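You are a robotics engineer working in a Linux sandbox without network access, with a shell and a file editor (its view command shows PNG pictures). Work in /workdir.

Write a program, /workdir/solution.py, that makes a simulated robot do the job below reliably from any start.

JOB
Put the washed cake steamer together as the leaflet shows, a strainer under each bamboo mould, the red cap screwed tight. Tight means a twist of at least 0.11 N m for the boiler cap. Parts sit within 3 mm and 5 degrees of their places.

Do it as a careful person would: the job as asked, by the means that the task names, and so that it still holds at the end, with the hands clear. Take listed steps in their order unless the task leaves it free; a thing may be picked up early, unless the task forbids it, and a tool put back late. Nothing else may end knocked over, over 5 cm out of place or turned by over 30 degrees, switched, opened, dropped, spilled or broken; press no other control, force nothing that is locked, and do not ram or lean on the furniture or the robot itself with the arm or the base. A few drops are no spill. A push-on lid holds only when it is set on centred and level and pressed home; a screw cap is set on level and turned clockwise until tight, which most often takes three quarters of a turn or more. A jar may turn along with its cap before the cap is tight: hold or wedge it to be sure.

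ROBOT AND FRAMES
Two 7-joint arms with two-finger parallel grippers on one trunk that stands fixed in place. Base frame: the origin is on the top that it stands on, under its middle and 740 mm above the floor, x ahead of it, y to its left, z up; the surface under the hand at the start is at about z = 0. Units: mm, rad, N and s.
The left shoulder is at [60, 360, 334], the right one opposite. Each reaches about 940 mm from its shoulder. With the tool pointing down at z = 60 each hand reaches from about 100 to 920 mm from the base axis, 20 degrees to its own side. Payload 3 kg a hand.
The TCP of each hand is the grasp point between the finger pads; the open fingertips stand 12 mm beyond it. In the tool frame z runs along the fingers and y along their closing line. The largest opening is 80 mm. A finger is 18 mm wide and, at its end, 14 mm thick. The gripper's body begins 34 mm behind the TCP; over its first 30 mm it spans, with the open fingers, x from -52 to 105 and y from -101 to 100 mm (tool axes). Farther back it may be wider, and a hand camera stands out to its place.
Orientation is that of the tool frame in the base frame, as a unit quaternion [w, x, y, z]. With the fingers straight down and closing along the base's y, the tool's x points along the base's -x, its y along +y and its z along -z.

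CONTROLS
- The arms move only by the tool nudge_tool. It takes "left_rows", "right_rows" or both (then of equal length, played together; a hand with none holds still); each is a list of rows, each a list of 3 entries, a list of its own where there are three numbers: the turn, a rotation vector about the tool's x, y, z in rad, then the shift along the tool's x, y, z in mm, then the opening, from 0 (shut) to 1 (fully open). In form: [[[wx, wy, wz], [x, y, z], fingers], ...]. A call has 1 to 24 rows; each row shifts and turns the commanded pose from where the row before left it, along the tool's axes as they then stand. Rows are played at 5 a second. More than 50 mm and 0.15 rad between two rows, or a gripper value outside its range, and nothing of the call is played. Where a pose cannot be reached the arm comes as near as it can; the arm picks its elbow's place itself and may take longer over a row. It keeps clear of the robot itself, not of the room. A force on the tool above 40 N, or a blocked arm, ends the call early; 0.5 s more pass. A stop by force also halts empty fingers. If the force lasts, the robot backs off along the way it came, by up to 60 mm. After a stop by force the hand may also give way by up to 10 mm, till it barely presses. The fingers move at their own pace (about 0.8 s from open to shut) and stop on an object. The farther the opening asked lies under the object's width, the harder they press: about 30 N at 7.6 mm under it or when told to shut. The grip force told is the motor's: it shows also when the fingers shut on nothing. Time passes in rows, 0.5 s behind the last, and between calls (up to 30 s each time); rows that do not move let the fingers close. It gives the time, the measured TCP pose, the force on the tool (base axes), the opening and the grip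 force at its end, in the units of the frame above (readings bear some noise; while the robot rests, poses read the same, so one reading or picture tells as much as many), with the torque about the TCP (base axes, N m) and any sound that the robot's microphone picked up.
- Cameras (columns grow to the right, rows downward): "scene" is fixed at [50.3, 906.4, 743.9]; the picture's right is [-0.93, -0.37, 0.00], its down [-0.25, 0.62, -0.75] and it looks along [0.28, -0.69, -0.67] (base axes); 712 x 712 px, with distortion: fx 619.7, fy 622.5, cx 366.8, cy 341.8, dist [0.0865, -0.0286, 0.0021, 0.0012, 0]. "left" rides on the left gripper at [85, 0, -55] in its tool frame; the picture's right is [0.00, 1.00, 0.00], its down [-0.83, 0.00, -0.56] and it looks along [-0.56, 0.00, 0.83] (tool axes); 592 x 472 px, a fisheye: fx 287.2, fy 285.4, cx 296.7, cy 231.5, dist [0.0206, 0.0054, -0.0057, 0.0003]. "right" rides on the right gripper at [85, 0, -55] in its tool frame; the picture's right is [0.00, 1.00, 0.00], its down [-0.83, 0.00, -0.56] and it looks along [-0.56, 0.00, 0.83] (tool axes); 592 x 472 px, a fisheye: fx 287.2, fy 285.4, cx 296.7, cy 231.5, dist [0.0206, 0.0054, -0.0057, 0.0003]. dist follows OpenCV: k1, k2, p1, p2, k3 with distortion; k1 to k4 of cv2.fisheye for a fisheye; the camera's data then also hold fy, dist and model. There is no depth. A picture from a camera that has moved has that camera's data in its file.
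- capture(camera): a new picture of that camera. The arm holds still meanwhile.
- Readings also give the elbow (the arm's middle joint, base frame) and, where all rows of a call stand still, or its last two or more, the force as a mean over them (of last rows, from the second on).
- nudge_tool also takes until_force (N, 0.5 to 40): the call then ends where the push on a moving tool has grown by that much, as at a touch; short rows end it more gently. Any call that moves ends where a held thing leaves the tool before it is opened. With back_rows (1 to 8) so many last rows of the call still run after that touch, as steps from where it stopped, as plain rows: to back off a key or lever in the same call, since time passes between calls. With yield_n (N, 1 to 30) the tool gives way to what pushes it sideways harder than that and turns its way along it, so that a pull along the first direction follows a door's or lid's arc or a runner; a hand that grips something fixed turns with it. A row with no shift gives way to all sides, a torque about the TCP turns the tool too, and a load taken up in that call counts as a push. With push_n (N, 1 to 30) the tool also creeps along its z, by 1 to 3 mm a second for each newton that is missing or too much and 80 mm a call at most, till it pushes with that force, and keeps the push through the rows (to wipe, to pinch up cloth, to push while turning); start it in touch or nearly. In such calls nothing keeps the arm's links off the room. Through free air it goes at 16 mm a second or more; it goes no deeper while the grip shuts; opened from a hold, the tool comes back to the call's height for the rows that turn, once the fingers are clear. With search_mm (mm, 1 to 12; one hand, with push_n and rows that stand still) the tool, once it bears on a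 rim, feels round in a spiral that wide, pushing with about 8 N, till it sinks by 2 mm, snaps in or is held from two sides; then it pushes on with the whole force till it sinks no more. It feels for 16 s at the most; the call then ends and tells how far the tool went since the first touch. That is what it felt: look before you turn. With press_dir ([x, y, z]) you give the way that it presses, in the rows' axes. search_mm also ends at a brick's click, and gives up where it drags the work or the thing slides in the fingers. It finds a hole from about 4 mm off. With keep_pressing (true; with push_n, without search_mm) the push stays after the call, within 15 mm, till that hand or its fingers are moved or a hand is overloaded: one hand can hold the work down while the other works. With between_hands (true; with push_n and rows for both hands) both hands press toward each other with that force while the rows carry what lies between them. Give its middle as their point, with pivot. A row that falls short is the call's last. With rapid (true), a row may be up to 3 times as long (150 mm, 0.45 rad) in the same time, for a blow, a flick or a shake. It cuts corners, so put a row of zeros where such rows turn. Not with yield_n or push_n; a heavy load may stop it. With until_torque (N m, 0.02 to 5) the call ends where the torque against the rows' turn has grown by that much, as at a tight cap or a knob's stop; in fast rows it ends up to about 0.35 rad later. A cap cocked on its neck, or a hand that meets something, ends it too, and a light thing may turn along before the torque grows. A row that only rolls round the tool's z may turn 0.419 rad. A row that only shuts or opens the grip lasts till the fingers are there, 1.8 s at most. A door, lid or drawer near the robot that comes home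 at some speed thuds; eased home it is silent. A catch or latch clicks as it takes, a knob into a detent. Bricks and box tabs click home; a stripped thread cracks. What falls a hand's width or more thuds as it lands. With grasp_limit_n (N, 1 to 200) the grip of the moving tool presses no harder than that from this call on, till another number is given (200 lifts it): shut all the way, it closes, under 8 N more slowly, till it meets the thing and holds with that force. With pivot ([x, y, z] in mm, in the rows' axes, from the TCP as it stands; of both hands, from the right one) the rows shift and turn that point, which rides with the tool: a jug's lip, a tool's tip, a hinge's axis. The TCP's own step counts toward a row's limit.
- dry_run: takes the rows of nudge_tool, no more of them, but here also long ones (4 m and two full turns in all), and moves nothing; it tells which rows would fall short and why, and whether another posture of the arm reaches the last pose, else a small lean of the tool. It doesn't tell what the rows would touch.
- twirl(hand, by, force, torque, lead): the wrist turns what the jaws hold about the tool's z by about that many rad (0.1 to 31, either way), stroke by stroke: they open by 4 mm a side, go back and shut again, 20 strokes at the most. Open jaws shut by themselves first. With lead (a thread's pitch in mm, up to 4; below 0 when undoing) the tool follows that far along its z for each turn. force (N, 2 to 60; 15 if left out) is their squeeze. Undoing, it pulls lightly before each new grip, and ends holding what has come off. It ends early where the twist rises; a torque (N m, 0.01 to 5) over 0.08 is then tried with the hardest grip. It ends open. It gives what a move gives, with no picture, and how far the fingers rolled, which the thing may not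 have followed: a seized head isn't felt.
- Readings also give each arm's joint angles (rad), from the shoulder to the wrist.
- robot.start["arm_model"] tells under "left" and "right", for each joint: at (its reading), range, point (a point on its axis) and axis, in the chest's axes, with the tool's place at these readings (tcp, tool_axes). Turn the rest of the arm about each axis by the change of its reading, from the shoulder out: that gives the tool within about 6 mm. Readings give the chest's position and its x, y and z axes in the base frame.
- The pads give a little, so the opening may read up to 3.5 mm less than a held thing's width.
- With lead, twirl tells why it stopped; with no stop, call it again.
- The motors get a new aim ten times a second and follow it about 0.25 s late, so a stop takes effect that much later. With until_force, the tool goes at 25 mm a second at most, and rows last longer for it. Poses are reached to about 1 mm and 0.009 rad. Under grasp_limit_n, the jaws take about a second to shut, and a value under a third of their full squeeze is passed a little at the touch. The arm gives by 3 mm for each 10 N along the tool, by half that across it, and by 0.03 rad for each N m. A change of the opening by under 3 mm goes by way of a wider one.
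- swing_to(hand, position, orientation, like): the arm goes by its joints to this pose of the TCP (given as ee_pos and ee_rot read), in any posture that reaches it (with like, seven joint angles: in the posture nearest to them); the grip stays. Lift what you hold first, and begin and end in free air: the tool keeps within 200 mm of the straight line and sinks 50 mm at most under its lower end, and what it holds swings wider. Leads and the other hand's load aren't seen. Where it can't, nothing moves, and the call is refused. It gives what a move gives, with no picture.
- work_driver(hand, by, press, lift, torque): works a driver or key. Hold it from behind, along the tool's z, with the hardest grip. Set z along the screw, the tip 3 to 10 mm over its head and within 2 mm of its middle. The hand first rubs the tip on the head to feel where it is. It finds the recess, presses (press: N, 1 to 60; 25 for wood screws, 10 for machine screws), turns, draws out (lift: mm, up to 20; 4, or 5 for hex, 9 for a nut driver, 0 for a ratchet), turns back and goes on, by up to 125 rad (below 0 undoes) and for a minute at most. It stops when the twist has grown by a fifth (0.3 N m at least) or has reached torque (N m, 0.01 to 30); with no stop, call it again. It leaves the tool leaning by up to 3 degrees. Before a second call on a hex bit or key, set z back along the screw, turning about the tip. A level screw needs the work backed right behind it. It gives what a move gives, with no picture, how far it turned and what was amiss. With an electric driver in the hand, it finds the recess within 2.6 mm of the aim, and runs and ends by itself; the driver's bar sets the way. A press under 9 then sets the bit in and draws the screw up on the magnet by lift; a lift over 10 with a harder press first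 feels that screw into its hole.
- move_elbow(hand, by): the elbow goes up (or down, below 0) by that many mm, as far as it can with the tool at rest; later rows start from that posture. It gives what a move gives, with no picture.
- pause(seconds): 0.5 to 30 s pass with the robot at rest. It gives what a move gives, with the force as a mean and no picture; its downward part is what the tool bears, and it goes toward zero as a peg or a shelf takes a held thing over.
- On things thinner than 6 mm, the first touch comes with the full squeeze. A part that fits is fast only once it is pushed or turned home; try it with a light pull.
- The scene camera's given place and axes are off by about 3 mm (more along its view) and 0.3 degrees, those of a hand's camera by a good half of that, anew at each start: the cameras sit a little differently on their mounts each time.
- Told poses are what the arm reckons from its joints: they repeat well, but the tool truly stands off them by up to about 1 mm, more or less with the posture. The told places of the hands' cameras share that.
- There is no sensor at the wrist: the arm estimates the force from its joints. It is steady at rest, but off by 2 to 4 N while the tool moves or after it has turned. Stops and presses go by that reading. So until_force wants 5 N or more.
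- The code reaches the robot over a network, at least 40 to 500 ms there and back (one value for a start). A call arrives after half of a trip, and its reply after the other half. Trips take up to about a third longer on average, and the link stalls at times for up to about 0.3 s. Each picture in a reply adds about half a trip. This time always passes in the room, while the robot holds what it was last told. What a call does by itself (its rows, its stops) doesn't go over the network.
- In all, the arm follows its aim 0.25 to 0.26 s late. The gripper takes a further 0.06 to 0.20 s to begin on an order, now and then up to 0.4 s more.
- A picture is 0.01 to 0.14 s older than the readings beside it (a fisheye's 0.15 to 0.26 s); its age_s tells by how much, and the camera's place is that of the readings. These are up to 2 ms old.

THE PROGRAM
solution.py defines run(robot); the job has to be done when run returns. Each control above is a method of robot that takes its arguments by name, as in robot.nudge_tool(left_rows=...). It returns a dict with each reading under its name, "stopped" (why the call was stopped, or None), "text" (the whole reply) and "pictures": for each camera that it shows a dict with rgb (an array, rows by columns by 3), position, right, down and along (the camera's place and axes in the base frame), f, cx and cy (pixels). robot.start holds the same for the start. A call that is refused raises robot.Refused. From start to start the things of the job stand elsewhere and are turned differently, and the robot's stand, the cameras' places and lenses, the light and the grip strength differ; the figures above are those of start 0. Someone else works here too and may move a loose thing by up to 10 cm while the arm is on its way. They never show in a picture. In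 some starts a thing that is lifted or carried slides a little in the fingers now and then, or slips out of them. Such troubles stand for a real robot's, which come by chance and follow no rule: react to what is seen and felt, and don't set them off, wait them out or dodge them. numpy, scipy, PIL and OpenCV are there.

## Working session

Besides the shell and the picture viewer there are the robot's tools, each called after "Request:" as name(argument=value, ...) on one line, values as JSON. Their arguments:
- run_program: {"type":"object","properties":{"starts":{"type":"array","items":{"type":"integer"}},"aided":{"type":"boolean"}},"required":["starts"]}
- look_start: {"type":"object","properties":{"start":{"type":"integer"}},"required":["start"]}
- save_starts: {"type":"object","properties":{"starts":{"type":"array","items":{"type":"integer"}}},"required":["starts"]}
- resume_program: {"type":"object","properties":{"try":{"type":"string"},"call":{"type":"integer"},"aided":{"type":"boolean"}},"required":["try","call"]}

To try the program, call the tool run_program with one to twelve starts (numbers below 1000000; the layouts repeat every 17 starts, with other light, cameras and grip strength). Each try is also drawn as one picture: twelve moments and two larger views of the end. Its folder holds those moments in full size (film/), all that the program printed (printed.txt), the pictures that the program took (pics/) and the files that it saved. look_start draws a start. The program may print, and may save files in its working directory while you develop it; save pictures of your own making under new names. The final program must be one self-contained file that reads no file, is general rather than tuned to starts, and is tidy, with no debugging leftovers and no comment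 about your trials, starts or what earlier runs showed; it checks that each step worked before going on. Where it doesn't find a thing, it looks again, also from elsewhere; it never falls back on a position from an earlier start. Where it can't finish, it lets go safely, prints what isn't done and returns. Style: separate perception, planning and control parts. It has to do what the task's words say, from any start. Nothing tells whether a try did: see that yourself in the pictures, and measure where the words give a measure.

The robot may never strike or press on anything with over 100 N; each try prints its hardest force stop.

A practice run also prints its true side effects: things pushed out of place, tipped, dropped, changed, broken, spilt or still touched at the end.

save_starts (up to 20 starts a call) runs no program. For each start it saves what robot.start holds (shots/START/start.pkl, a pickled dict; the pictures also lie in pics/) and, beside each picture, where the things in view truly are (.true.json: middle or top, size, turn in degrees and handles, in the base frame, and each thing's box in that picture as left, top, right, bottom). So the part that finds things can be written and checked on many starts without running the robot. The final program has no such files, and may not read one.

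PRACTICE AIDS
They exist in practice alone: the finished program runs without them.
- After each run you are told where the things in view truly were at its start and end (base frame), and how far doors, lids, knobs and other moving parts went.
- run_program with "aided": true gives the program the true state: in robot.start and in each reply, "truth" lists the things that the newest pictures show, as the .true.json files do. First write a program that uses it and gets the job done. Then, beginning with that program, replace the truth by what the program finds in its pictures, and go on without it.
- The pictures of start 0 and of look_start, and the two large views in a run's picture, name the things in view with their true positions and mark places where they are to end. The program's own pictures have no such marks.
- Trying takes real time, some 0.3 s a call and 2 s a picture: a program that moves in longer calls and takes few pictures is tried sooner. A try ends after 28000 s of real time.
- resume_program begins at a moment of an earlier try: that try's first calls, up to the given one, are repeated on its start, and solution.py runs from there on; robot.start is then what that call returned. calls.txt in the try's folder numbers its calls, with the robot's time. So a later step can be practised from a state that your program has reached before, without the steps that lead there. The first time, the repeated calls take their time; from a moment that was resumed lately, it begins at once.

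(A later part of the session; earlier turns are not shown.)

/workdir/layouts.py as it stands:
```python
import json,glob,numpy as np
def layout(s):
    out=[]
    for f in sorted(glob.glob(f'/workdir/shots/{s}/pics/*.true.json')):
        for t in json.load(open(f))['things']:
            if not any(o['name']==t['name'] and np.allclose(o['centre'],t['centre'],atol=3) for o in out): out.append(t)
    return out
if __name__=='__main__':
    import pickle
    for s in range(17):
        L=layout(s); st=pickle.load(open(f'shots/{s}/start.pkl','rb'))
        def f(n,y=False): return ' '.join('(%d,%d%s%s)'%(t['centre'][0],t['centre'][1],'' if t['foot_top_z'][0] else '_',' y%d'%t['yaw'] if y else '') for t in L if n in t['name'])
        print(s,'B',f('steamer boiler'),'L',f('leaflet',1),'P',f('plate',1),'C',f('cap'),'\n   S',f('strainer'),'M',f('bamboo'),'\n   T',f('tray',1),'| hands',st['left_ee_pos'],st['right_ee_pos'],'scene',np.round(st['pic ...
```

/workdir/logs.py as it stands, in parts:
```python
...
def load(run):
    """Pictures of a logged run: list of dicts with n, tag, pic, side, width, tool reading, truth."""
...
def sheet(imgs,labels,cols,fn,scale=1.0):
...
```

```bash
cd /workdir && sed -n 125,215p src/25_plan.py; cat geo.py logs.py fake.py
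```

```text
        points, reach = centres.reshape(-1, 3), radii + self.OTHER_GAP + self.margins.robot
        watch = self.other[:, 3:] + reach.max() + self.AMPLE
        near = self.other[((self.other[:, :3] + watch > points.min(0)) & (self.other[:, :3] - watch < points.max(0))).all(1)]
        if not len(near):
            return self.AMPLE
        return ((cdist(points, near[:, :3]) - near[:, 3]).min(1).reshape(len(centres), -1) - reach).min(1)

    def room_of_tool(self, poses):
        centres, radii = carry(poses, self.tool_balls[:, :3]), self.tool_balls[:, 3]
        room = np.minimum(self.room_among(centres, self.tool_reach, self.solids), self.room_from_other_arm(centres, radii))
        room = np.minimum(room, self.room_among(centres[:, self.hand], radii[self.hand] + self.margins.robot, self.feet))
        room = np.minimum(room, (centres[:, self.body, 2] - self.tool_reach[self.body]).min(1) - TRAY_FLOOR)
        if self.no_load_in:
            room = np.minimum(room, self.room_among(centres[:, self.load], self.tool_reach[self.load], self.no_load_in))
        return np.minimum(room, (centres[..., 2] - radii).min(1) - self.margins.floor)

    def room_of_arm(self, frames):
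        """The room of the links, and that between the far end of the arm and its own near end."""
        arm, margins = self.arm, self.margins
        centres = arm.ball_centres(frames)
        moving, radii = centres[:, arm.link > 1], arm.radii[arm.link > 1]
        room = np.minimum(self.room_among(moving, radii + margins.arm, self.solids), self.room_from_other_arm(moving, radii))
        room = np.minimum(room, self.room_among(moving, radii + margins.robot, self.feet))
        room = np.minimum(room, (moving[..., 2] - radii).min(1) - max(margins.floor, TRAY_RIM + margins.arm))
        tool = self.tool_balls[::2]
        for balls, radii, near_end in ((carry(frames[:, 8], tool[:, :3]), tool[:, 3], (arm.link > 0) & (arm.link <= 4)),
                                       (centres[:, arm.link >= 5], arm.radii[arm.link >= 5], arm.link <= 2)):
            own = centres[:, near_end]
            squares = ((balls ** 2).sum(-1)[:, :, None] + (own ** 2).sum(-1)[:, None]
                       - 2 * balls @ np.swapaxes(own, 1, 2))
            gaps = np.sqrt(np.maximum(squares, 0)) - radii[:, None] - arm.radii[near_end]
            room = np.minimum(room, gaps.min((1, 2)) - self.OWN_GAP - margins.robot)
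        return room

    def room(self, q):
        frames = self.arm.frames(q)
        return np.minimum(self.room_of_tool(frames[:, 8]), self.room_of_arm(frames))


JOINT_WEIGHT = np.array([1.0, 1.0, 0.8, 0.8, 0.5, 0.5, 0.25])


def effort(a, b):
    return np.linalg.norm((a - b) * JOINT_WEIGHT, axis=-1)


def joint_line(a, b):
    return a + np.linspace(0, 1, int(effort(a, b) / 0.02) + 3)[:, None] * (b - a)


def swings_along(arm, a, b):
    """Cuts a joint move into pieces in which the tool keeps near the straight line, as swing_to wants it."""
    points = arm.tool_pose(joint_line(a, b))[:, :3, 3]
    chord = np.linspace(points[0], points[-1], len(points))
    sinks = min(points[0, 2], points[-1, 2]) - points[:, 2].min()
    if np.linalg.norm(points - chord, axis=1).max() < 130 and sinks < 25:
        return [b]
    return swings_along(arm, a, (a + b) / 2) + swings_along(arm, (a + b) / 2, b)


def find_way(space, start, goal, rng, upright=None, most_lean=np.pi):
    """Postures to swing through from start to goal, by a lazily checked road map; None if there is no way.

    upright is the load's axis in the tool frame, which may lean by most_lean at the most.
    """
    arm = space.arm
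    end_rooms = np.minimum(space.room(np.array([start, goal])), 0) - 1

    def free(q):
        needed = np.minimum(0, np.minimum(end_rooms[0] + 100 * effort(q, start), end_rooms[1] + 100 * effort(q, goal)))
        level = True if upright is None else arm.tool_pose(q)[:, 2, :3] @ upright > np.cos(most_lean)
        return (space.room(q) >= needed) & level

    def raised(q):
        return arm.track(q, [shifted(arm.tool_pose(q), rise * UP) for rise in (40, 80, 130, 190, 260)])[0]

    def levelled(q):
        if upright is None:
            return q
        tools = arm.tool_pose(q)
        tools[:, :3, :3] = turn(np.cross(tools[:, :3, :3] @ upright, UP)) @ tools[:, :3, :3]
        return arm.track(q, [tools])[0][:, 0]

    anchors = np.vstack([start, goal, raised(start), raised(goal)])
    for spread in (0.0, 0.2, 0.3, 0.3, 0.45, 0.6, 0.8, 1.2):
        ends = anchors[rng.integers(len(anchors), size=(2, 160))]
        fresh = ends[0] + rng.random((160, 1)) * (ends[1] - ends[0]) + rng.normal(0, spread, (160, 7))
        fresh = np.clip(levelled(np.clip(fresh, arm.low, arm.high)), arm.low + 0.1, arm.high - 0.1)
        nodes = np.vstack([anchors, fresh[free(fresh)][:40 if spread else 0]])
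        cost = effort(nodes[:, None], nodes[None]) + 0.3
        cost[2:][arm.slack(nodes[2:]) < 0.03] = np.inf
import numpy as np, cv2, pickle
from sheet import sheet
class Cam:
    def __init__(s,p):
        s.rgb=p['rgb']; s.pos=np.array(p['position'],float)
        R=np.array([p['right'],p['down'],p['along']],float); u,_,v=np.linalg.svd(R); s.R=u@v
        s.f=np.array([p['f'],p.get('fy',p['f'])]); s.c=np.array([p['cx'],p['cy']]); s.d=np.array(p['dist'],float); s.fish=p['model']=='fisheye'
    def proj(s,P):
        q=(np.asarray(P,float)-s.pos)@s.R.T
        x,y,z=q[...,0],q[...,1],q[...,2]
        if s.fish:
            r=np.hypot(x,y)+1e-9; t=np.arctan2(r,z); k=s.d
            td=t*(1+k[0]*t**2+k[1]*t**4+k[2]*t**6+k[3]*t**8)
            return np.stack([x*td/r,y*td/r],-1)*s.f+s.c
        x=x/z;y=y/z; r2=x*x+y*y; k1,k2,p1,p2,k3=s.d
        g=1+k1*r2+k2*r2**2+k3*r2**3
        return np.stack([x*g+2*p1*x*y+p2*(r2+2*x*x),y*g+p1*(r2+2*y*y)+2*p2*x*y],-1)*s.f+s.c
    def ray(s,uv):
        m=(np.asarray(uv,float)-s.c)/s.f
        if s.fish:
            td=np.linalg.norm(m,axis=-1,keepdims=True)+1e-9; t=td.copy(); k=s.d
            for _ in range(8): t=td/(1+k[0]*t**2+k[1]*t**4+k[2]*t**6+k[3]*t**8)
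            q=np.concatenate([m/td*np.sin(t),np.cos(t)],-1)
        else:
            n=cv2.undistortPoints(m.reshape(-1,1,2),np.eye(3),s.d).reshape(m.shape)
            q=np.concatenate([n,np.ones_like(n[...,:1])],-1); q/=np.linalg.norm(q,axis=-1,keepdims=True)
        return q@s.R
    def onz(s,uv,z):
        d=s.ray(uv); return s.pos+d*((z-s.pos[2])/d[...,2:3])
    def plane(s,o,ex,ey,w,h,res):
        a=np.arange(0,w,res); b=np.arange(0,h,res)
        P=np.asarray(o,float)+a[None,:,None]*np.asarray(ex,float)+b[:,None,None]*np.asarray(ey,float)
        uv=s.proj(P).astype(np.float32)
        return cv2.remap(s.rgb,uv[...,0],uv[...,1],cv2.INTER_CUBIC)
def tri(cams,uvs):
    A=np.zeros((3,3));b=np.zeros(3)
    for c,uv in zip(cams,uvs):
        d=c.ray(uv); M=np.eye(3)-np.outer(d,d); A+=M; b+=M@c.pos
    p=np.linalg.solve(A,b)
    return p,[np.round(c.proj(p)-uv,1) for c,uv in zip(cams,uvs)]
def grid(im,res,x0,y0,step=10):
    im=im.copy(); H,W=im.shape[:2]
    for k in np.arange(np.ceil(x0/step)*step,x0+W*res,step):
        u=int(round((k-x0)/res)); ov=im[:,u:u+1]; ov[:]=(ov*0.6+np.array([0,100,100])).astype(np.uint8); cv2.putText(im,'%g'%k,(u+2,12),0,0.4,(255,255,0),1)
    for k in np.arange(np.ceil(y0/step)*step,y0+H*res,step):
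        v=int(round((k-y0)/res)); ov=im[v:v+1]; ov[:]=(ov*0.6+np.array([0,100,100])).astype(np.uint8); cv2.putText(im,'%g'%k,(2,v-2),0,0.4,(255,255,0),1)
    return im
import pickle,cv2,numpy as np
def load(run):
    """Pictures of a logged run: list of dicts with n, tag, pic, side, width, tool reading, truth."""
    L=pickle.load(open(f'/workdir/runs/{run}/log.pkl','rb')); last=L[0][3]; out=[]
    for n,name,kw,r,tag in L:
        if 'left_ee_pos' in r: last=r
        for cam,p in r.get('pictures',{}).items():
            p=dict(p,rgb=cv2.imdecode(p['rgb'],cv2.IMREAD_UNCHANGED))
            out.append(dict(n=n,tag='/'.join(tag[-5:-2]),pic=p,cam=cam,reading=last,truth=r.get('truth')))
    return L[0][3],out
def sheet(imgs,labels,cols,fn,scale=1.0):
    imgs=[cv2.resize(i,None,fx=scale,fy=scale,interpolation=cv2.INTER_AREA) if scale!=1 else i for i in imgs]
    h=max(i.shape[0] for i in imgs); w=max(i.shape[1] for i in imgs); rows=-(-len(imgs)//cols)
    S=np.zeros((rows*h,cols*w,3),np.uint8)
    for k,(i,l) in enumerate(zip(imgs,labels)):
        if i.ndim==2: i=np.dstack([i]*3)
        y,x=k//cols*h,k%cols*w; S[y:y+i.shape[0],x:x+i.shape[1]]=i
        cv2.putText(S,str(l),(x+3,y+13),0,0.45,(0,0,0),3); cv2.putText(S,str(l),(x+3,y+13),0,0.45,(255,255,0),1)
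    cv2.imwrite(fn,S[...,::-1])
"""A kinematic stand-in for the robot, to test the control flow with the truth-backed Sight."""
import build,pickle,sys,time,copy,numpy as np
from layouts import layout
S=build.load(['/workdir/dev/aided.py']); globals().update({k:v for k,v in S.__dict__.items() if not k.startswith('__')})
class Fake:
    class Refused(Exception): pass
    def __init__(s,n):
        s.start=pickle.load(open(f'shots/{n}/start.pkl','rb')); st=s.start
        s.arms={h:Arm(h,st['arm_model'][h],np.array(st['chest position'])) for h in OTHER}
        s.q={h:s.arms[h].from_reading(st[h+'_joint angles']) for h in OTHER}; s.w={h:80.0 for h in OTHER}
        s.aim={h:s.arms[h].tool_pose(s.q[h]) for h in OTHER}
        s.T=layout(n); s.held={h:None for h in OTHER}; s.calls=0; s.pics=0; s.turned=0
        by=[t for t in s.T if 'steamer boiler' in t['name']][0]['centre'][1]
        if sum('tray' in t['name'] for t in s.T)<2: s.T.append(dict(name='nozzle tray',centre=[350,by+320,7],yaw=-90,tilt=0))
        for t in s.T:
            if t['name'] in KINDS: t['P']=pose([*t['centre'][:2],t['foot_top_z'][0]],turn_z(np.radians(t['yaw'])))
        while sum('strainer' in t['name'] for t in s.T)<4: s.T.append(dict(name='steam strainer',P=pose([470,by+150,0])))
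        for h in OTHER: st.update(s.reply())
        for p in st['pictures'].values(): p['truth']=s.truth()
    def truth(s):
        out=[]
        for t in s.T:
            t=dict(t)
            if 'P' in t:
                P=t.pop('P'); k=KINDS[t['name']]; t.update(centre=list(P[:3,3]+P[:3,2]*k.height/2),yaw=np.degrees(heading(P)),tilt=round(np.degrees(lean(P))),foot_top_z=[P[2,3],P[2,3]+k.height])
            out.append(t)
        return out
    def reply(s,stopped=None,**more):
        r=dict(stopped=stopped,text=stopped or '',**more); s.calls+=1
        for h in OTHER:
            T=s.arms[h].tool_pose(s.q[h]); x,y,z,w=Rotation.from_matrix(T[:3,:3]).as_quat()
            r.update({h+'_ee_pos':T[:3,3],h+'_ee_rot':[w,x,y,z],h+'_joint angles':s.arms[h].to_reading(s.q[h]),h+'_width':s.w[h]})
            if s.held[h]: s.held[h][0]['P']=T@s.held[h][1]
        return r
    def swing_to(s,hand,position,orientation,like):
        s.q[hand]=s.arms[hand].from_reading(like); s.aim[hand]=s.arms[hand].tool_pose(s.q[hand]); return s.reply()
    def dry_run(s,**kw): return dict(text='every row is in reach')
    def floor(s,t):
        P=t['P'][:3,3]; k=KINDS[t['name']]; B=[u for u in s.T if 'steamer boiler' in u['name']][0]['centre']
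        if abs(P[0]-B[0])<80 and abs(P[1]-B[1])<135: return {CAP:109,PLATE:86.5}.get(k,99.5)
        return 4
    def nudge_tool(s,until_force=None,**kw):
        h='left' if 'left_rows' in kw else 'right'; rows=kw[h+'_rows']; assert 1<=len(rows)<=24
        for r in rows:
            assert np.linalg.norm(r[1])<=50 and np.linalg.norm(r[0])<=0.15 and 0<=r[2]<=1,r
            s.aim[h]=s.aim[h]@pose(r[1],turn(r[0])); s.q[h]=s.arms[h].track(s.q[h],[s.aim[h]]*2)[0][-1]; T=s.arms[h].tool_pose(s.q[h])
            if r[2]>0.1: s.held[h]=None; s.w[h]=r[2]*80
            elif not s.held[h]:
                near=[t for t in s.T if 'P' in t and np.linalg.norm(t['P'][:3,3]+KINDS[t['name']].grip*UP-T[:3,3])<12]
                s.w[h]=2*KINDS[near[0]['name']].radius-1 if near else 0
                if near: s.held[h]=(near[0],invert(T)@near[0]['P'])
            s.reply(); s.calls-=1
            if until_force and s.held[h] and s.held[h][0]['P'][2,3]<s.floor(s.held[h][0])+1.2: s.aim[h]=T; return s.reply('the force on the tool changed by as much as was asked')
        return s.reply()
    def twirl(s,hand,by,**kw):
        r=min(by,max(14-s.turned,0.03)); s.turned+=r; return s.reply('the twist at the wrist rose to the torque asked for' if r<by else None,**{'fingers rolled':r})
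    def capture(s,camera):
        s.pics+=1; p=dict(s.start['pictures'][camera],truth=s.truth())
        if camera in OTHER: p['position']=carry(s.arms[camera].tool_pose(s.q[camera]),HAND_CAMERA)[0]
        return dict(pictures={camera:p})
if __name__=='__main__':
    import builtins
    S.print=lambda *a,**k: None if str(a[0]).startswith(('  ','touch','twirl','trays')) else builtins.print('   ',*a)
    for n in map(int,sys.argv[1:]):
        f=Fake(n); t0=time.time(); job=Job(f); job.run()
        print(n,'done',[int(st.thing is not None) for st in job.steps],'calls',f.calls,'pics',f.pics,'%.0fs'%(time.time()-t0),flush=True)
```

```bash
cd /workdir && sed -n 378,420p runs/012_start26/printed.txt | cut -c1-260; echo ------; sed -n 120,168p runs/012_start33/printed.txt | cut -c1-200
```

```text
  #270 t0 put/check_load captu r  
    held [291.0, -96.0, 166.0] -23.0 0 [128.0, 203.0]
    in hand off by [-0.52  0.93 -0.01] tilt 0
  #271 t434 do/put nudge r 1 rows  [292.0, -96.7, 183.7] w44.2 F[-1.0, -0.9, -1.6] 
  #272 t437 do/put nudge r 12 rows {'until_force': 6} [292.1, -96.4, 160.0] w44.2 F[-2.3, 0.5, 0.6] stopped in row 12 (right hand): the force on the tool changed by as much as was asked; the commanded pose now lies on the row's line, as far along as the tool g
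touch at 0.20023122978027175
  #273 t0 do/put captu r  
    held [292.0, -96.0, 138.0] -23.0 0 [100.0, 175.0]
  #274 t439 do/put nudge r 1 rows  [292.2, -96.4, 160.0] w58.1 F[-2.5, 0.4, 0.7] 
  #275 t440 do/put nudge r 4 rows  [292.6, -96.8, 220.1] w58.1 F[-0.9, -1.8, -2.0] 
  #276 t441 put/back_out nudge r 3 rows  [322.4, -65.6, 220.2] w58.1 F[-0.6, -1.0, -0.6] 
  #277 t0 do/put captu r  
    at bamboo mould [292.0, -96.0, 138.0] -23.0 0 [100.0, 175.0]
  #278 t444 go/rest swing r dq0.044 [379.9, -360.7, 600.7] w58.1 F[0.1, 2.2, -1.5] 
  #279 t446 take/go swing l dq0.006 [523.1, 73.7, 369.5] w58.6 F[-0.2, 0.4, 3.2] 
  #280 t448 take/go swing l dq0.010 [274.4, -263.4, 168.5] w58.6 F[2.5, 3.2, 1.6] 
  #281 t0 do/take captu l  
    at bamboo mould [210.0, -279.0, 42.0] -171.0 0 [4.0, 79.0]
  #282 t0 run/do dry_r l  every row is in reach
  #283 t450 take/enter nudge l 5 rows  [254.0, -271.5, 109.3] w58.6 F[1.8, 1.2, 3.0] 
  #284 t450 take/enter nudge l 1 rows  [248.0, -272.7, 102.7] w58.6 F[1.6, 1.9, 2.6] 
  #285 t0 do/take captu l  
    at bamboo mould [210.0, -279.0, 42.0] -171.0 0 [4.0, 79.0]
  #286 t454 do/take nudge l 14 rows {'until_force': 10} [209.7, -279.2, 63.6] w58.6 F[-0.1, 1.5, -2.2] 
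  #287 t456 take/grip nudge l 1 rows  [209.7, -279.2, 63.9] w44.6 F[-0.1, 1.5, -1.7] 
  #288 t458 take/back_out nudge l 7 rows  [254.4, -271.7, 108.4] w34.6 F[-0.7, 0.3, -3.3] 
TROUBLE the mould has left the fingers
  #289 t0 run/recover captu l  
    TILT {'name': 'bamboo mould', 'centre': [276.0, -324.0, 33.0], 'size': [45.0, 45.0, 75.0], 'yaw': -160.0, 'tilt': 80, 'foot_top_z': [0.0, 66.0]}
  #290 t460 run/recover nudge l 1 rows  [253.5, -271.4, 108.5] w50.6 F[-0.2, -0.1, -3.5] 
  #291 t461 recover/back_out nudge l 5 rows  [274.1, -262.7, 168.1] w50.6 F[-2.0, 0.5, -2.1] 
  #292 t0 run/recover captu l  
    MOVED mould [ 210. -279.    4.] -> [273.0, -316.0, 27.0] 90
    TILT {'name': 'bamboo mould', 'centre': [273.0, -316.0, 27.0], 'size': [45.0, 45.0, 75.0], 'yaw': -158.0, 'tilt': 90, 'foot_top_z': [0.0, 53.0]}
  #293 t0 run/run captu s  
  #294 t464 go/rest swing l dq0.055 [522.4, 72.8, 369.9] w50.6 F[-0.6, 0.9, 0.0] 
  #295 t466 go/rest swing l dq0.011 [379.5, 359.4, 600.4] w50.6 F[-2.7, -1.9, 0.2] 
  #296 t468 look_over/go swing r dq0.016 [359.3, -374.9, 276.4] w58.1 F[-0.1, -1.6, -0.3] 
  #297 t0 recover/look_over captu r  
    TILT {'name': 'bamboo mould', 'centre': [273.0, -316.0, 27.0], 'size': [45.0, 45.0, 75.0], 'yaw': -158.0, 'tilt': 90, 'foot_top_z': [0.0, 53.0]}
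  #298 t471 go/rest swing r dq0.031 [380.3, -360.4, 600.0] w58.1 F[1.1, -1.3, -2.8] 
  #299 t474 look_over/go swing l dq0.008 [358.7, -74.8, 276.1] w50.6 F[-2.2, -3.4, 2.1] 
  #300 t0 recover/look_over captu l  
------
  #91 t229 do/screw nudge l 5 rows  [333.8, -275.1, 187.5] w54.2 F[-2.1, 1.6, -1.4] 
  #92 t0 do/screw captu l  
    at boiler cap [334.0, -275.0, 111.0] 98.0 0 [102.0, 120.0]
  #93 t234 look_over/go swing l dq0.017 [374.7, -175.0, 206.7] w54.2 F[-1.6, 1.4, -0.8] 
  #94 t0 do/look_over captu l  
  #95 t237 go/rest swing l dq0.018 [379.8, 359.9, 599.6] w54.2 F[-1.2, 2.3, -0.4] 
  #96 t239 look_over/go swing r dq0.069 [334.3, -135.7, 206.8] w50.3 F[1.3, 2.6, -1.3] 
  #97 t0 do/look_over captu r  
  #98 t242 go/rest swing r dq0.024 [379.7, -360.4, 600.0] w50.3 F[-2.1, -1.4, -0.7] 
  #99 t245 take/go swing l dq0.234 [420.1, 145.0, 143.6] w54.2 F[0.6, 0.6, 0.8] 
  #100 t247 take/go swing l dq0.234 [420.3, 145.1, 143.8] w54.2 F[0.5, 0.6, 0.7] 
  #101 t248 take/go swing l dq0.234 [420.3, 145.1, 143.7] w54.2 F[0.5, 0.6, 0.7] 
  #102 t249 take/go swing l dq0.234 [420.3, 145.1, 143.7] w54.2 F[0.4, 0.5, 0.6] 
  #103 t250 take/go swing l dq0.234 [420.3, 145.1, 143.7] w54.2 F[0.6, 0.6, 0.5] 
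  #104 t254 take/go swing l dq0.229 [420.2, 144.9, 143.5] w54.2 F[-2.3, 0.7, -1.4] 
  #105 t255 take/go swing l dq0.229 [420.2, 144.9, 143.6] w54.2 F[-2.4, 0.7, -1.2] 
  #106 t256 take/go swing l dq0.229 [420.2, 144.9, 143.6] w54.2 F[-2.3, 0.7, -1.3] 
  #107 t258 take/go swing l dq0.229 [420.2, 144.9, 143.6] w54.2 F[-2.3, 0.8, -1.3] 
  #108 t259 take/go swing l dq0.229 [420.2, 144.9, 143.6] w54.2 F[-2.3, 0.7, -1.3] 
  #109 t263 take/go swing l dq0.223 [420.4, 145.3, 143.5] w54.2 F[-1.8, 2.1, -1.9] 
  #110 t264 take/go swing l dq0.223 [420.4, 145.3, 143.5] w54.2 F[-1.7, 2.0, -1.8] 
  #111 t265 take/go swing l dq0.223 [420.4, 145.3, 143.5] w54.2 F[-1.9, 2.0, -2.2] 
  #112 t266 take/go swing l dq0.223 [420.4, 145.3, 143.5] w54.2 F[-1.8, 2.0, -2.1] 
  #113 t268 take/go swing l dq0.223 [420.4, 145.3, 143.5] w54.2 F[-1.8, 1.9, -2.2] 
  #114 t270 take/go swing l dq0.528 [420.3, 145.2, 143.8] w54.2 F[-2.2, 1.1, -2.1] 
  #115 t272 take/go swing l dq0.528 [420.3, 145.3, 143.7] w54.2 F[-2.4, 0.8, -2.0] 
  #116 t274 take/go swing l dq0.528 [420.3, 145.3, 143.7] w54.2 F[-2.5, 1.0, -2.0] 
  #117 t275 take/go swing l dq0.528 [420.3, 145.3, 143.7] w54.2 F[-2.5, 1.1, -2.0] 
  #118 t277 take/go swing l dq0.528 [420.3, 145.3, 143.7] w54.2 F[-2.4, 1.2, -1.9] 
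  #119 t279 take/go swing l dq0.129 [420.3, 145.4, 143.6] w54.2 F[-1.9, 2.0, -1.3] 
  #120 t280 take/go swing l dq0.129 [420.4, 145.4, 143.6] w54.2 F[-1.9, 1.7, -1.3] 
  #121 t281 take/go swing l dq0.129 [420.4, 145.4, 143.6] w54.2 F[-2.0, 1.8, -1.4] 
  #122 t282 take/go swing l dq0.129 [420.4, 145.4, 143.6] w54.2 F[-1.9, 1.9, -1.5] 
  #123 t283 take/go swing l dq0.129 [420.4, 145.4, 143.6] w54.2 F[-1.9, 2.0, -1.5] 
  #124 t288 take/go swing l dq0.548 [420.0, 145.1, 143.8] w54.2 F[-1.5, 1.2, -0.7] 
  #125 t289 take/go swing l dq0.548 [420.0, 145.0, 143.8] w54.2 F[-1.3, 1.2, -0.7] 
  #126 t291 take/go swing l dq0.548 [420.0, 145.0, 143.8] w54.2 F[-1.3, 1.0, -0.8] 
  #127 t293 take/go swing l dq0.548 [420.0, 145.0, 143.8] w54.2 F[-1.1, 1.0, -0.6] 
  #128 t295 take/go swing l dq0.548 [420.0, 145.0, 143.8] w54.2 F[-1.4, 1.0, -0.4] 
  #129 t297 take/go swing l dq0.109 [420.1, 145.1, 143.7] w54.2 F[-1.6, 0.9, -1.4] 
  #130 t298 take/go swing l dq0.109 [420.1, 145.2, 143.7] w54.2 F[-1.7, 1.1, -1.3] 
  #131 t298 take/go swing l dq0.109 [420.1, 145.1, 143.7] w54.2 F[-1.6, 1.1, -1.5] 
  #132 t299 take/go swing l dq0.109 [420.1, 145.1, 143.7] w54.2 F[-1.4, 1.0, -1.5] 
  #133 t300 take/go swing l dq0.109 [420.1, 145.1, 143.7] w54.2 F[-1.5, 0.9, -1.5] 
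TROUBLE the hand does not get to the nozzle plate
  #134 t0 run/run captu s  
  #135 t304 go/rest swing l dq0.011 [379.7, 360.4, 600.3] w54.2 F[-0.8, 1.2, -0.6] 
  #136 t306 look_over/go swing r dq0.016 [359.0, -475.4, 275.9] w50.3 F[-0.5, -0.1, 0.8] 
  #137 t0 recover/look_over captu r  
```

```bash
cd /workdir && export OMP_NUM_THREADS=1 OPENBLAS_NUM_THREADS=1 && python3 -c "
import logs,pickle
st,P=logs.load('012_start26')
sel=[p for p in P if p['n'] in (281,285,289,292,293,297)]
logs.sheet([p['pic']['rgb'][:472,:592] if p['cam']!='scene' else __import__('cv2').resize(p['pic']['rgb'],(472,472)) for p in sel],[str(p['n'])+p['tag'] for p in sel],3,'my/a1.png')
L=pickle.load(open('runs/012_start26/log.pkl','rb'))
for n,name,kw,r,tag in L:
    if n in (286,287,288): print(n,r['text'])
"; sed -n 420,470p runs/012_start26/printed.txt | cut -c1-220
```

```text
286 time: 454.0
left_ee_pos: [209.7, -279.2, 63.6]
left_ee_rot: [-0.002, 0.997, 0.079, -0.002]
left_wrist_force: [-0.1, 1.5, -2.2]
left_ft_torque: [-0.26, -0.1, 0.07]
left_width: 58.6
left_gripper_force: 0.1
left_joint angles: [0.73, 0.867, 0.686, 1.731, -0.721, 0.819, -1.222]
left_elbow: [235.8, 133.1, 490.0]
right_ee_pos: [380.1, -359.7, 600.5]
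right_ee_rot: [-0.248, 0.001, 0.969, 0.0]
right_wrist_force: [-1.1, 0.1, -0.2]
right_ft_torque: [0.26, -0.08, -0.12]
right_width: 58.1
right_gripper_force: 0.1
right_joint angles: [-0.021, -0.3, 0.017, 1.651, 0.003, 2.292, -0.003]
right_elbow: [46.1, -358.1, 660.1]
left joints allow a turn about the tool's z of: [0.349, -1.047]
chest position: [0.1, 0.1, 334.1]
chest axes: [[1.0, 0.0, 0.0], [0.0, 1.0, 0.0], [0.0, 0.0, 1.0]]
287 time: 455.8
left_ee_pos: [209.7, -279.2, 63.9]
left_ee_rot: [-0.002, 0.997, 0.079, -0.002]
left_wrist_force: [-0.1, 1.5, -1.7]
left_mean force: [-0.14, 1.55, -1.67]
left_ft_torque: [-0.28, -0.11, 0.06]
left_width: 44.6
left_gripper_force: 31.8
left_joint angles: [0.73, 0.867, 0.688, 1.733, -0.723, 0.817, -1.222]
left_elbow: [235.0, 133.0, 490.0]
right_ee_pos: [380.1, -359.7, 600.5]
right_ee_rot: [-0.248, 0.001, 0.969, 0.0]
right_wrist_force: [-0.8, -0.2, -0.1]
right_mean force: [-0.85, 0.04, -0.11]
right_ft_torque: [0.28, -0.09, -0.15]
right_width: 58.1
right_gripper_force: 0.1
right_joint angles: [-0.021, -0.3, 0.017, 1.651, 0.003, 2.292, -0.003]
right_elbow: [46.1, -358.1, 660.1]
left joints allow a turn about the tool's z of: [0.349, -1.047]
chest position: [0.1, 0.1, 334.1]
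chest axes: [[1.0, 0.0, 0.0], [0.0, 1.0, 0.0], [0.0, 0.0, 1.0]]
288 time: 457.8
left_ee_pos: [254.4, -271.7, 108.4]
left_ee_rot: [-0.002, 0.997, 0.078, -0.002]
left_wrist_force: [-0.7, 0.3, -3.3]
left_ft_torque: [-0.05, -0.16, 0.01]
left_width: 34.6
left_gripper_force: 0.0
left_joint angles: [0.637, 0.798, 0.731, 1.731, -0.663, 0.881, -1.323]
left_elbow: [242.9, 156.1, 511.0]
right_ee_pos: [380.1, -359.7, 600.6]
right_ee_rot: [-0.248, 0.001, 0.969, 0.0]
right_wrist_force: [-0.8, 0.0, -0.4]
right_ft_torque: [0.32, -0.1, -0.13]
right_width: 58.1
right_gripper_force: 0.1
right_joint angles: [-0.021, -0.3, 0.017, 1.651, 0.003, 2.292, -0.003]
right_elbow: [46.1, -358.1, 660.1]
left joints allow a turn about the tool's z of: [2.443, -3.665]
chest position: [0.1, 0.1, 334.1]
chest axes: [[1.0, 0.0, 0.0], [0.0, 1.0, 0.0], [0.0, 0.0, 1.0]]
  #300 t0 recover/look_over captu l  
    TILT {'name': 'bamboo mould', 'centre': [273.0, -316.0, 27.0], 'size': [45.0, 45.0, 75.0], 'yaw': -158.0, 'tilt': 90, 'foot_top_z': [0.0, 53.0]}
  #301 t476 look_over/go swing l dq0.027 [358.7, 225.4, 276.7] w50.6 F[-3.6, -3.5, -0.5] 
  #302 t0 recover/look_over captu l  
    TILT {'name': 'bamboo mould', 'centre': [273.0, -316.0, 27.0], 'size': [45.0, 45.0, 75.0], 'yaw': -158.0, 'tilt': 90, 'foot_top_z': [0.0, 53.0]}
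  #303 t477 do/take nudge l 1 rows  [358.8, 225.2, 276.6] w58.6 F[-3.4, -3.6, -0.6] 
  #304 t483 take/go swing l dq0.029 [290.5, -312.6, 180.0] w58.6 F[-2.7, 1.9, -0.8] 
  #305 t0 do/take captu l  
    TILT {'name': 'bamboo mould', 'centre': [273.0, -316.0, 27.0], 'size': [45.0, 45.0, 75.0], 'yaw': -158.0, 'tilt': 90, 'foot_top_z': [0.0, 53.0]}
    at bamboo mould [273.0, -316.0, 27.0] -158.0 90 [0.0, 53.0]
  #306 t0 run/do dry_r l  every row is in reach
  #307 t485 take/enter nudge l 6 rows  [273.1, -316.1, 94.5] w58.6 F[-2.7, -1.2, -1.0] 
  #308 t486 take/enter nudge l 1 rows  [272.9, -316.3, 88.4] w58.6 F[-1.2, 0.8, -1.1] 
  #309 t0 do/take captu l  
    TILT {'name': 'bamboo mould', 'centre': [273.0, -316.0, 27.0], 'size': [45.0, 45.0, 75.0], 'yaw': -158.0, 'tilt': 90, 'foot_top_z': [0.0, 53.0]}
    at bamboo mould [273.0, -316.0, 27.0] -158.0 90 [0.0, 53.0]
  #310 t489 do/take nudge l 10 rows {'until_force': 10} [273.3, -315.7, 49.6] w58.6 F[0.7, -1.4, -1.0] 
  #311 t491 take/grip nudge l 1 rows  [272.5, -318.7, 59.6] w0.0 F[-2.4, 0.3, 17.6] 
TROUBLE the fingers shut to 0 mm, which is no mould
  #312 t0 run/recover captu l  
    TILT {'name': 'bamboo mould', 'centre': [279.0, -314.0, 26.0], 'size': [45.0, 45.0, 75.0], 'yaw': 165.0, 'tilt': 90, 'foot_top_z': [-2.0, 53.0]}
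  #313 t493 run/recover nudge l 1 rows  [272.5, -318.7, 59.2] w49.8 F[-0.7, -0.6, -0.6] 
  #314 t494 recover/back_out nudge l 4 rows  [272.9, -316.0, 94.3] w49.8 F[0.2, -0.2, 0.1] 
  #315 t496 recover/back_out nudge l 6 rows  [289.5, -312.5, 180.1] w49.8 F[0.1, -2.6, 0.5] 
  #316 t0 run/recover captu l  
    TILT {'name': 'bamboo mould', 'centre': [290.0, -317.0, 26.0], 'size': [45.0, 45.0, 75.0], 'yaw': 165.0, 'tilt': 90, 'foot_top_z': [-6.0, 58.0]}
  #317 t0 run/run captu s  
  #318 t500 go/rest swing l dq0.012 [533.9, 51.4, 375.4] w49.8 F[1.1, -1.8, 0.6] 
  #319 t503 go/rest swing l dq0.038 [379.5, 359.9, 600.6] w49.8 F[0.2, -3.3, -0.3] 
  #320 t505 look_over/go swing r dq0.034 [359.1, -374.9, 276.6] w58.1 F[0.5, -0.7, -0.2] 
  #321 t0 recover/look_over captu r  
    TILT {'name': 'bamboo mould', 'centre': [290.0, -317.0, 26.0], 'size': [45.0, 45.0, 75.0], 'yaw': 165.0, 'tilt': 90, 'foot_top_z': [-6.0, 58.0]}
  #322 t508 go/rest swing r dq0.014 [379.7, -359.9, 600.5] w58.1 F[0.8, 0.8, -2.7] 
  #323 t510 look_over/go swing l dq0.013 [359.2, -75.1, 276.4] w49.8 F[-1.1, -3.3, 0.9] 
  #324 t0 recover/look_over captu l  
    TILT {'name': 'bamboo mould', 'centre': [290.0, -317.0, 26.0], 'size': [45.0, 45.0, 75.0], 'yaw': 165.0, 'tilt': 90, 'foot_top_z': [-6.0, 58.0]}
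  #325 t512 look_over/go swing l dq0.019 [359.1, 225.2, 276.6] w49.8 F[-1.5, -3.8, 1.4] 
  #326 t0 recover/look_over captu l  
    TILT {'name': 'bamboo mould', 'centre': [290.0, -317.0, 26.0], 'size': [45.0, 45.0, 75.0], 'yaw': 165.0, 'tilt': 90, 'foot_top_z': [-6.0, 58.0]}
  #327 t515 do/take nudge l 1 rows  [359.1, 225.2, 276.5] w57.8 F[-1.5, -3.7, 1.8] 
  #328 t517 take/go swing l dq0.011 [291.0, -316.8, 178.4] w57.8 F[-1.7, -0.5, 0.6] 
  #329 t0 do/take captu l  
    TILT {'name': 'bamboo mould', 'centre': [290.0, -317.0, 26.0], 'size': [45.0, 45.0, 75.0], 'yaw': 165.0, 'tilt': 90, 'foot_top_z': [-6.0, 58.0]}
    at bamboo mould [290.0, -317.0, 26.0] 165.0 90 [-6.0, 58.0]
  #330 t0 run/do dry_r l  every row is in reach
  #331 t519 take/enter nudge l 6 rows  [290.0, -317.1, 92.7] w57.8 F[-0.6, -2.4, 0.4] 
  #332 t520 take/enter nudge l 1 rows  [289.7, -316.9, 87.9] w57.8 F[-1.0, -2.3, 0.0] 
  #333 t0 do/take captu l  
    TILT {'name': 'bamboo mould', 'centre': [290.0, -317.0, 26.0], 'size': [45.0, 45.0, 75.0], 'yaw': 165.0, 'tilt': 90, 'foot_top_z': [-6.0, 58.0]}
    at bamboo mould [290.0, -317.0, 26.0] 165.0 90 [-6.0, 58.0]
  #334 t524 do/take nudge l 10 rows {'until_force': 10} [290.0, -317.7, 56.7] w57.8 F[0.3, 1.5, 0.9] stopped in row 10 (left hand): the force on the tool changed by as much as was asked; the commanded pose now lies on th
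```

View /workdir/my/a1.png

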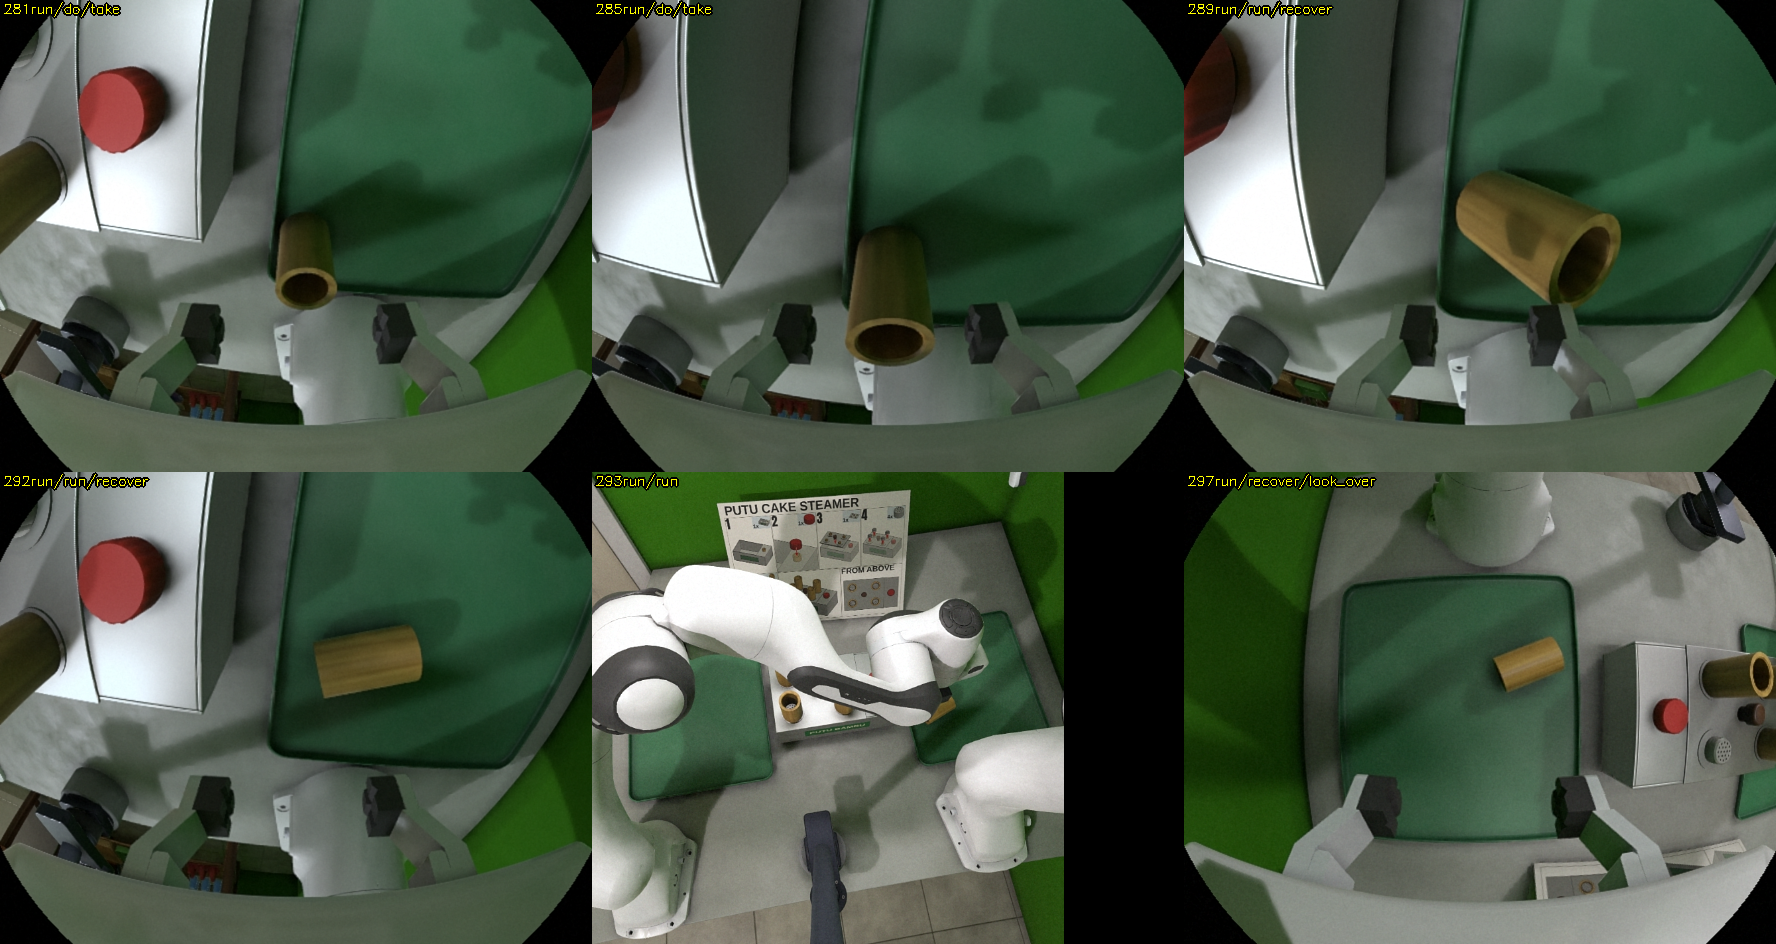

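```bash
cd /workdir && export OMP_NUM_THREADS=1 OPENBLAS_NUM_THREADS=1 && python3 -c "
import pickle,numpy as np
np.set_printoptions(precision=2,suppress=True,linewidth=200)
for run in ('012_start33','012_start26','012_start22'):
    L=pickle.load(open(f'runs/{run}/log.pkl','rb'))
    for n,name,kw,r,tag in L:
        if name=='swing_to':
            q=np.array(r[kw['hand']+'_joint angles']); d=q-kw['like']
            if np.abs(d).max()>0.1 and n not in range(100,134) or (run=='012_start33' and n in (99,114,119,124,129)): print(run,n,kw['hand'],np.array(kw['like']),q)
print(L[0][3]['arm_model']['left']['range'])
"; grep -n "TROUBLE\|Traceback\|REFUSED" runs/012_start33/printed.txt runs/012_start22/printed.txt | cut -c1-200; sed -n 168,200p runs/012_start33/printed.txt | cut -c1-200
```

```text
012_start33 27 right [-0.26  0.04 -0.16  2.49  0.24  1.27  0.21] [-0.37  0.04 -0.05  2.49  0.24  1.26  0.22]
012_start33 28 right [-0.26  0.04 -0.16  2.49  0.24  1.27  0.21] [-0.37  0.04 -0.05  2.49  0.24  1.26  0.22]
012_start33 29 right [-0.26  0.04 -0.16  2.49  0.24  1.27  0.21] [-0.37  0.04 -0.05  2.49  0.24  1.26  0.22]
012_start33 30 right [-0.26  0.04 -0.16  2.49  0.24  1.27  0.21] [-0.37  0.04 -0.05  2.49  0.24  1.26  0.22]
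012_start33 31 right [-0.26  0.04 -0.16  2.49  0.24  1.27  0.21] [-0.37  0.04 -0.05  2.49  0.24  1.26  0.22]
012_start33 32 right [-0.71 -0.01  0.2   2.56  0.35  1.22  0.31] [-0.41 -0.01 -0.1   2.56  0.35  1.22  0.31]
012_start33 33 right [-0.71 -0.01  0.2   2.56  0.35  1.22  0.31] [-0.41 -0.01 -0.1   2.56  0.35  1.22  0.31]
012_start33 34 right [-0.71 -0.01  0.2   2.56  0.35  1.22  0.31] [-0.41 -0.01 -0.1   2.56  0.35  1.22  0.31]
012_start33 35 right [-0.71 -0.01  0.2   2.56  0.35  1.22  0.31] [-0.41 -0.01 -0.1   2.56  0.35  1.22  0.31]
012_start33 36 right [-0.71 -0.01  0.2   2.56  0.35  1.22  0.31] [-0.41 -0.01 -0.1   2.56  0.35  1.22  0.31]
012_start33 99 left [ 0.58 -0.01 -0.04  2.67 -0.    0.49  0.28] [ 0.35 -0.01  0.19  2.67  0.01  0.49  0.27]
012_start33 114 left [ 0.89 -0.02 -0.35  2.67 -0.01  0.49 -2.33] [ 0.36 -0.01  0.18  2.67  0.    0.49 -2.35]
012_start33 119 left [ 0.24 -0.02  0.3   2.67  0.01  0.49 -2.74] [ 0.36 -0.01  0.17  2.67  0.01  0.49 -2.74]
012_start33 124 left [ 0.88 -0.02 -0.34  2.67 -0.01  0.49 -0.63] [ 0.34 -0.01  0.2   2.67  0.01  0.49 -0.65]
012_start33 129 left [ 0.23 -0.02  0.31  2.67  0.01  0.49 -1.04] [ 0.34 -0.01  0.2   2.67  0.01  0.49 -1.04]
012_start33 249 right [ 0.22  0.06  0.42  2.03  0.26  1.31 -0.86] [ 0.39  0.05  0.25  2.03  0.27  1.32 -0.86]
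012_start33 349 left [ 0.21  0.12 -0.14  1.5  -0.03  2.35 -0.36] [ 0.11  0.12 -0.03  1.5  -0.03  2.35 -0.35]
012_start26 4 left [0.74 0.15 0.02 2.02 0.4  1.45 0.62] [0.65 0.15 0.12 2.02 0.39 1.44 0.63]
012_start26 5 left [0.74 0.15 0.02 2.02 0.4  1.45 0.62] [0.65 0.15 0.12 2.02 0.39 1.44 0.63]
012_start26 6 left [0.74 0.15 0.02 2.02 0.4  1.45 0.62] [0.65 0.15 0.12 2.02 0.39 1.44 0.63]
012_start26 7 left [0.74 0.15 0.02 2.02 0.4  1.45 0.62] [0.65 0.15 0.12 2.02 0.39 1.44 0.63]
012_start26 8 left [0.74 0.15 0.02 2.02 0.4  1.45 0.62] [0.65 0.15 0.12 2.02 0.39 1.44 0.63]
012_start26 149 left [ 1.21  0.03  0.08  2.7  -0.01  0.41  1.54] [ 0.86  0.03  0.41  2.7  -0.04  0.41  1.56]
012_start26 150 left [ 1.21  0.03  0.08  2.7  -0.01  0.41  1.54] [ 0.86  0.03  0.41  2.7  -0.03  0.41  1.55]
012_start26 151 left [ 1.21  0.03  0.08  2.7  -0.01  0.41  1.54] [ 0.86  0.03  0.41  2.7  -0.03  0.41  1.55]
012_start26 152 left [ 1.21  0.03  0.08  2.7  -0.01  0.41  1.54] [ 0.86  0.03  0.41  2.7  -0.03  0.41  1.55]
012_start26 153 left [ 1.21  0.03  0.08  2.7  -0.01  0.41  1.54] [ 0.86  0.03  0.41  2.7  -0.03  0.41  1.55]
012_start26 227 right [-0.05 -0.09 -0.11  2.66 -0.02  0.57 -1.27] [ 0.05 -0.09 -0.21  2.66 -0.04  0.57 -1.26]
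012_start26 228 right [-0.05 -0.09 -0.11  2.66 -0.02  0.57 -1.27] [ 0.05 -0.09 -0.21  2.66 -0.04  0.57 -1.25]
012_start26 229 right [-0.05 -0.09 -0.11  2.66 -0.02  0.57 -1.27] [ 0.05 -0.09 -0.21  2.66 -0.04  0.57 -1.25]
012_start26 230 right [-0.05 -0.09 -0.11  2.66 -0.02  0.57 -1.27] [ 0.05 -0.09 -0.21  2.66 -0.04  0.57 -1.25]
012_start26 231 right [-0.05 -0.09 -0.11  2.66 -0.02  0.57 -1.27] [ 0.05 -0.09 -0.21  2.66 -0.04  0.57 -1.25]
012_start22 141 left [-0.43  0.02  0.01  2.72 -0.36  1.26 -0.18] [-0.32  0.02 -0.1   2.71 -0.36  1.26 -0.18]
012_start22 142 left [-0.43  0.02  0.01  2.72 -0.36  1.26 -0.18] [-0.32  0.02 -0.1   2.72 -0.36  1.26 -0.18]
012_start22 143 left [-0.43  0.02  0.01  2.72 -0.36  1.26 -0.18] [-0.32  0.02 -0.1   2.71 -0.36  1.26 -0.18]
012_start22 144 left [-0.43  0.02  0.01  2.72 -0.36  1.26 -0.18] [-0.32  0.02 -0.1   2.71 -0.36  1.26 -0.18]
012_start22 145 left [-0.43  0.02  0.01  2.72 -0.36  1.26 -0.18] [-0.32  0.02 -0.1   2.71 -0.36  1.26 -0.18]
012_start22 146 left [-0.01 -0.01 -0.34  2.74 -0.29  1.2  -0.15] [-0.28 -0.01 -0.06  2.74 -0.29  1.19 -0.15]
012_start22 147 left [-0.01 -0.01 -0.34  2.74 -0.29  1.2  -0.15] [-0.28 -0.01 -0.06  2.74 -0.29  1.19 -0.15]
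012_start22 148 left [-0.01 -0.01 -0.34  2.74 -0.29  1.2  -0.15] [-0.28 -0.01 -0.06  2.74 -0.29  1.19 -0.15]
012_start22 149 left [-0.01 -0.01 -0.34  2.74 -0.29  1.2  -0.15] [-0.28 -0.01 -0.06  2.74 -0.29  1.19 -0.15]
012_start22 150 left [-0.01 -0.01 -0.34  2.74 -0.29  1.2  -0.15] [-0.28 -0.01 -0.06  2.74 -0.29  1.19 -0.15]
012_start22 162 left [ 0.56 -0.01 -0.05  2.62 -0.63  1.21 -0.46] [ 0.72 -0.01 -0.2   2.61 -0.64  1.22 -0.45]
[[-2.86234, 2.86234], [-1.72788, 1.72788], [-2.86234, 2.86234], [0.10472, 3.03687], [-2.86234, 2.86234], [-0.57596, 3.12414], [-3.64774, 2.07694]]
runs/012_start33/printed.txt:164:TROUBLE the hand does not get to the nozzle plate
  #137 t0 recover/look_over captu r  
  #138 t309 look_over/go swing r dq0.029 [359.3, -175.2, 276.8] w50.3 F[-0.9, 1.0, -0.7] 
  #139 t0 recover/look_over captu r  
  #140 t311 look_over/go swing r dq0.003 [358.9, 124.7, 276.9] w50.3 F[-1.0, 1.6, 0.9] 
  #141 t0 recover/look_over captu r  
  #142 t314 go/rest swing r dq0.004 [380.6, -359.1, 600.1] w50.3 F[-1.7, 0.0, -1.4] 
  #143 t316 look_over/go swing l dq0.024 [373.9, -175.2, 207.0] w54.2 F[-0.8, 1.9, -0.9] 
  #144 t0 do/look_over captu l  
  #145 t320 go/rest swing l dq0.012 [380.0, 359.7, 600.2] w54.2 F[0.0, 2.7, -0.6] 
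  #146 t322 look_over/go swing r dq0.080 [335.3, -135.2, 207.0] w50.3 F[-1.0, 2.2, -1.1] 
  #147 t0 do/look_over captu r  
  #148 t325 do/take nudge r 1 rows  [334.8, -136.2, 206.8] w54.2 F[0.7, 0.9, -1.6] 
  #149 t327 take/go swing r dq0.024 [420.2, 145.0, 143.9] w54.2 F[-1.0, 1.6, -2.1] 
  #150 t0 do/take captu r  
    at nozzle plate [420.0, 145.0, 26.0] -90.0 0 [4.0, 48.0]
  #151 t0 run/do dry_r r  every row is in reach
  #152 t329 take/enter nudge r 4 rows  [420.2, 145.5, 84.5] w54.2 F[-0.2, 1.6, -1.4] 
  #153 t330 take/enter nudge r 1 rows  [420.1, 144.7, 72.3] w54.2 F[-0.5, 0.8, -1.7] 
  #154 t0 do/take captu r  
    at nozzle plate [420.0, 145.0, 26.0] -90.0 0 [4.0, 48.0]
  #155 t333 do/take nudge r 9 rows {'until_force': 10} [420.2, 145.4, 38.8] w54.2 F[0.2, -0.4, 1.4] 
  #156 t335 take/grip nudge r 1 rows  [420.1, 145.4, 38.9] w27.3 F[-1.0, -0.4, 1.8] 
  #157 t336 take/back_out nudge r 5 rows  [419.7, 145.0, 83.8] w27.3 F[0.2, 0.5, -2.0] 
  #158 t338 take/back_out nudge r 6 rows  [420.0, 144.9, 143.5] w27.3 F[2.0, 1.4, -2.1] 
  #159 t0 put/check_load captu r  
    held [420.0, 144.0, 131.0] -90.0 0 [109.0, 153.0]
    in hand off by [ 0.4  -0.27 -0.4 ] tilt 0
  #160 t341 put/go swing r dq0.012 [335.5, -139.4, 180.7] w27.3 F[1.3, -0.3, -1.5] 
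  #161 t0 put/check_load captu r  
    held [335.0, -140.0, 168.0] -90.0 0 [145.0, 190.0]
    in hand off by [-0.21  0.61  1.2 ] tilt 0
  #162 t342 put/enter nudge r 1 rows  [335.7, -139.7, 182.3] w27.3 F[0.5, 1.6, -2.0] 
  #163 t344 put/enter nudge r 5 rows  [335.3, -139.8, 141.8] w27.3 F[0.3, -1.4, -1.4] 
```

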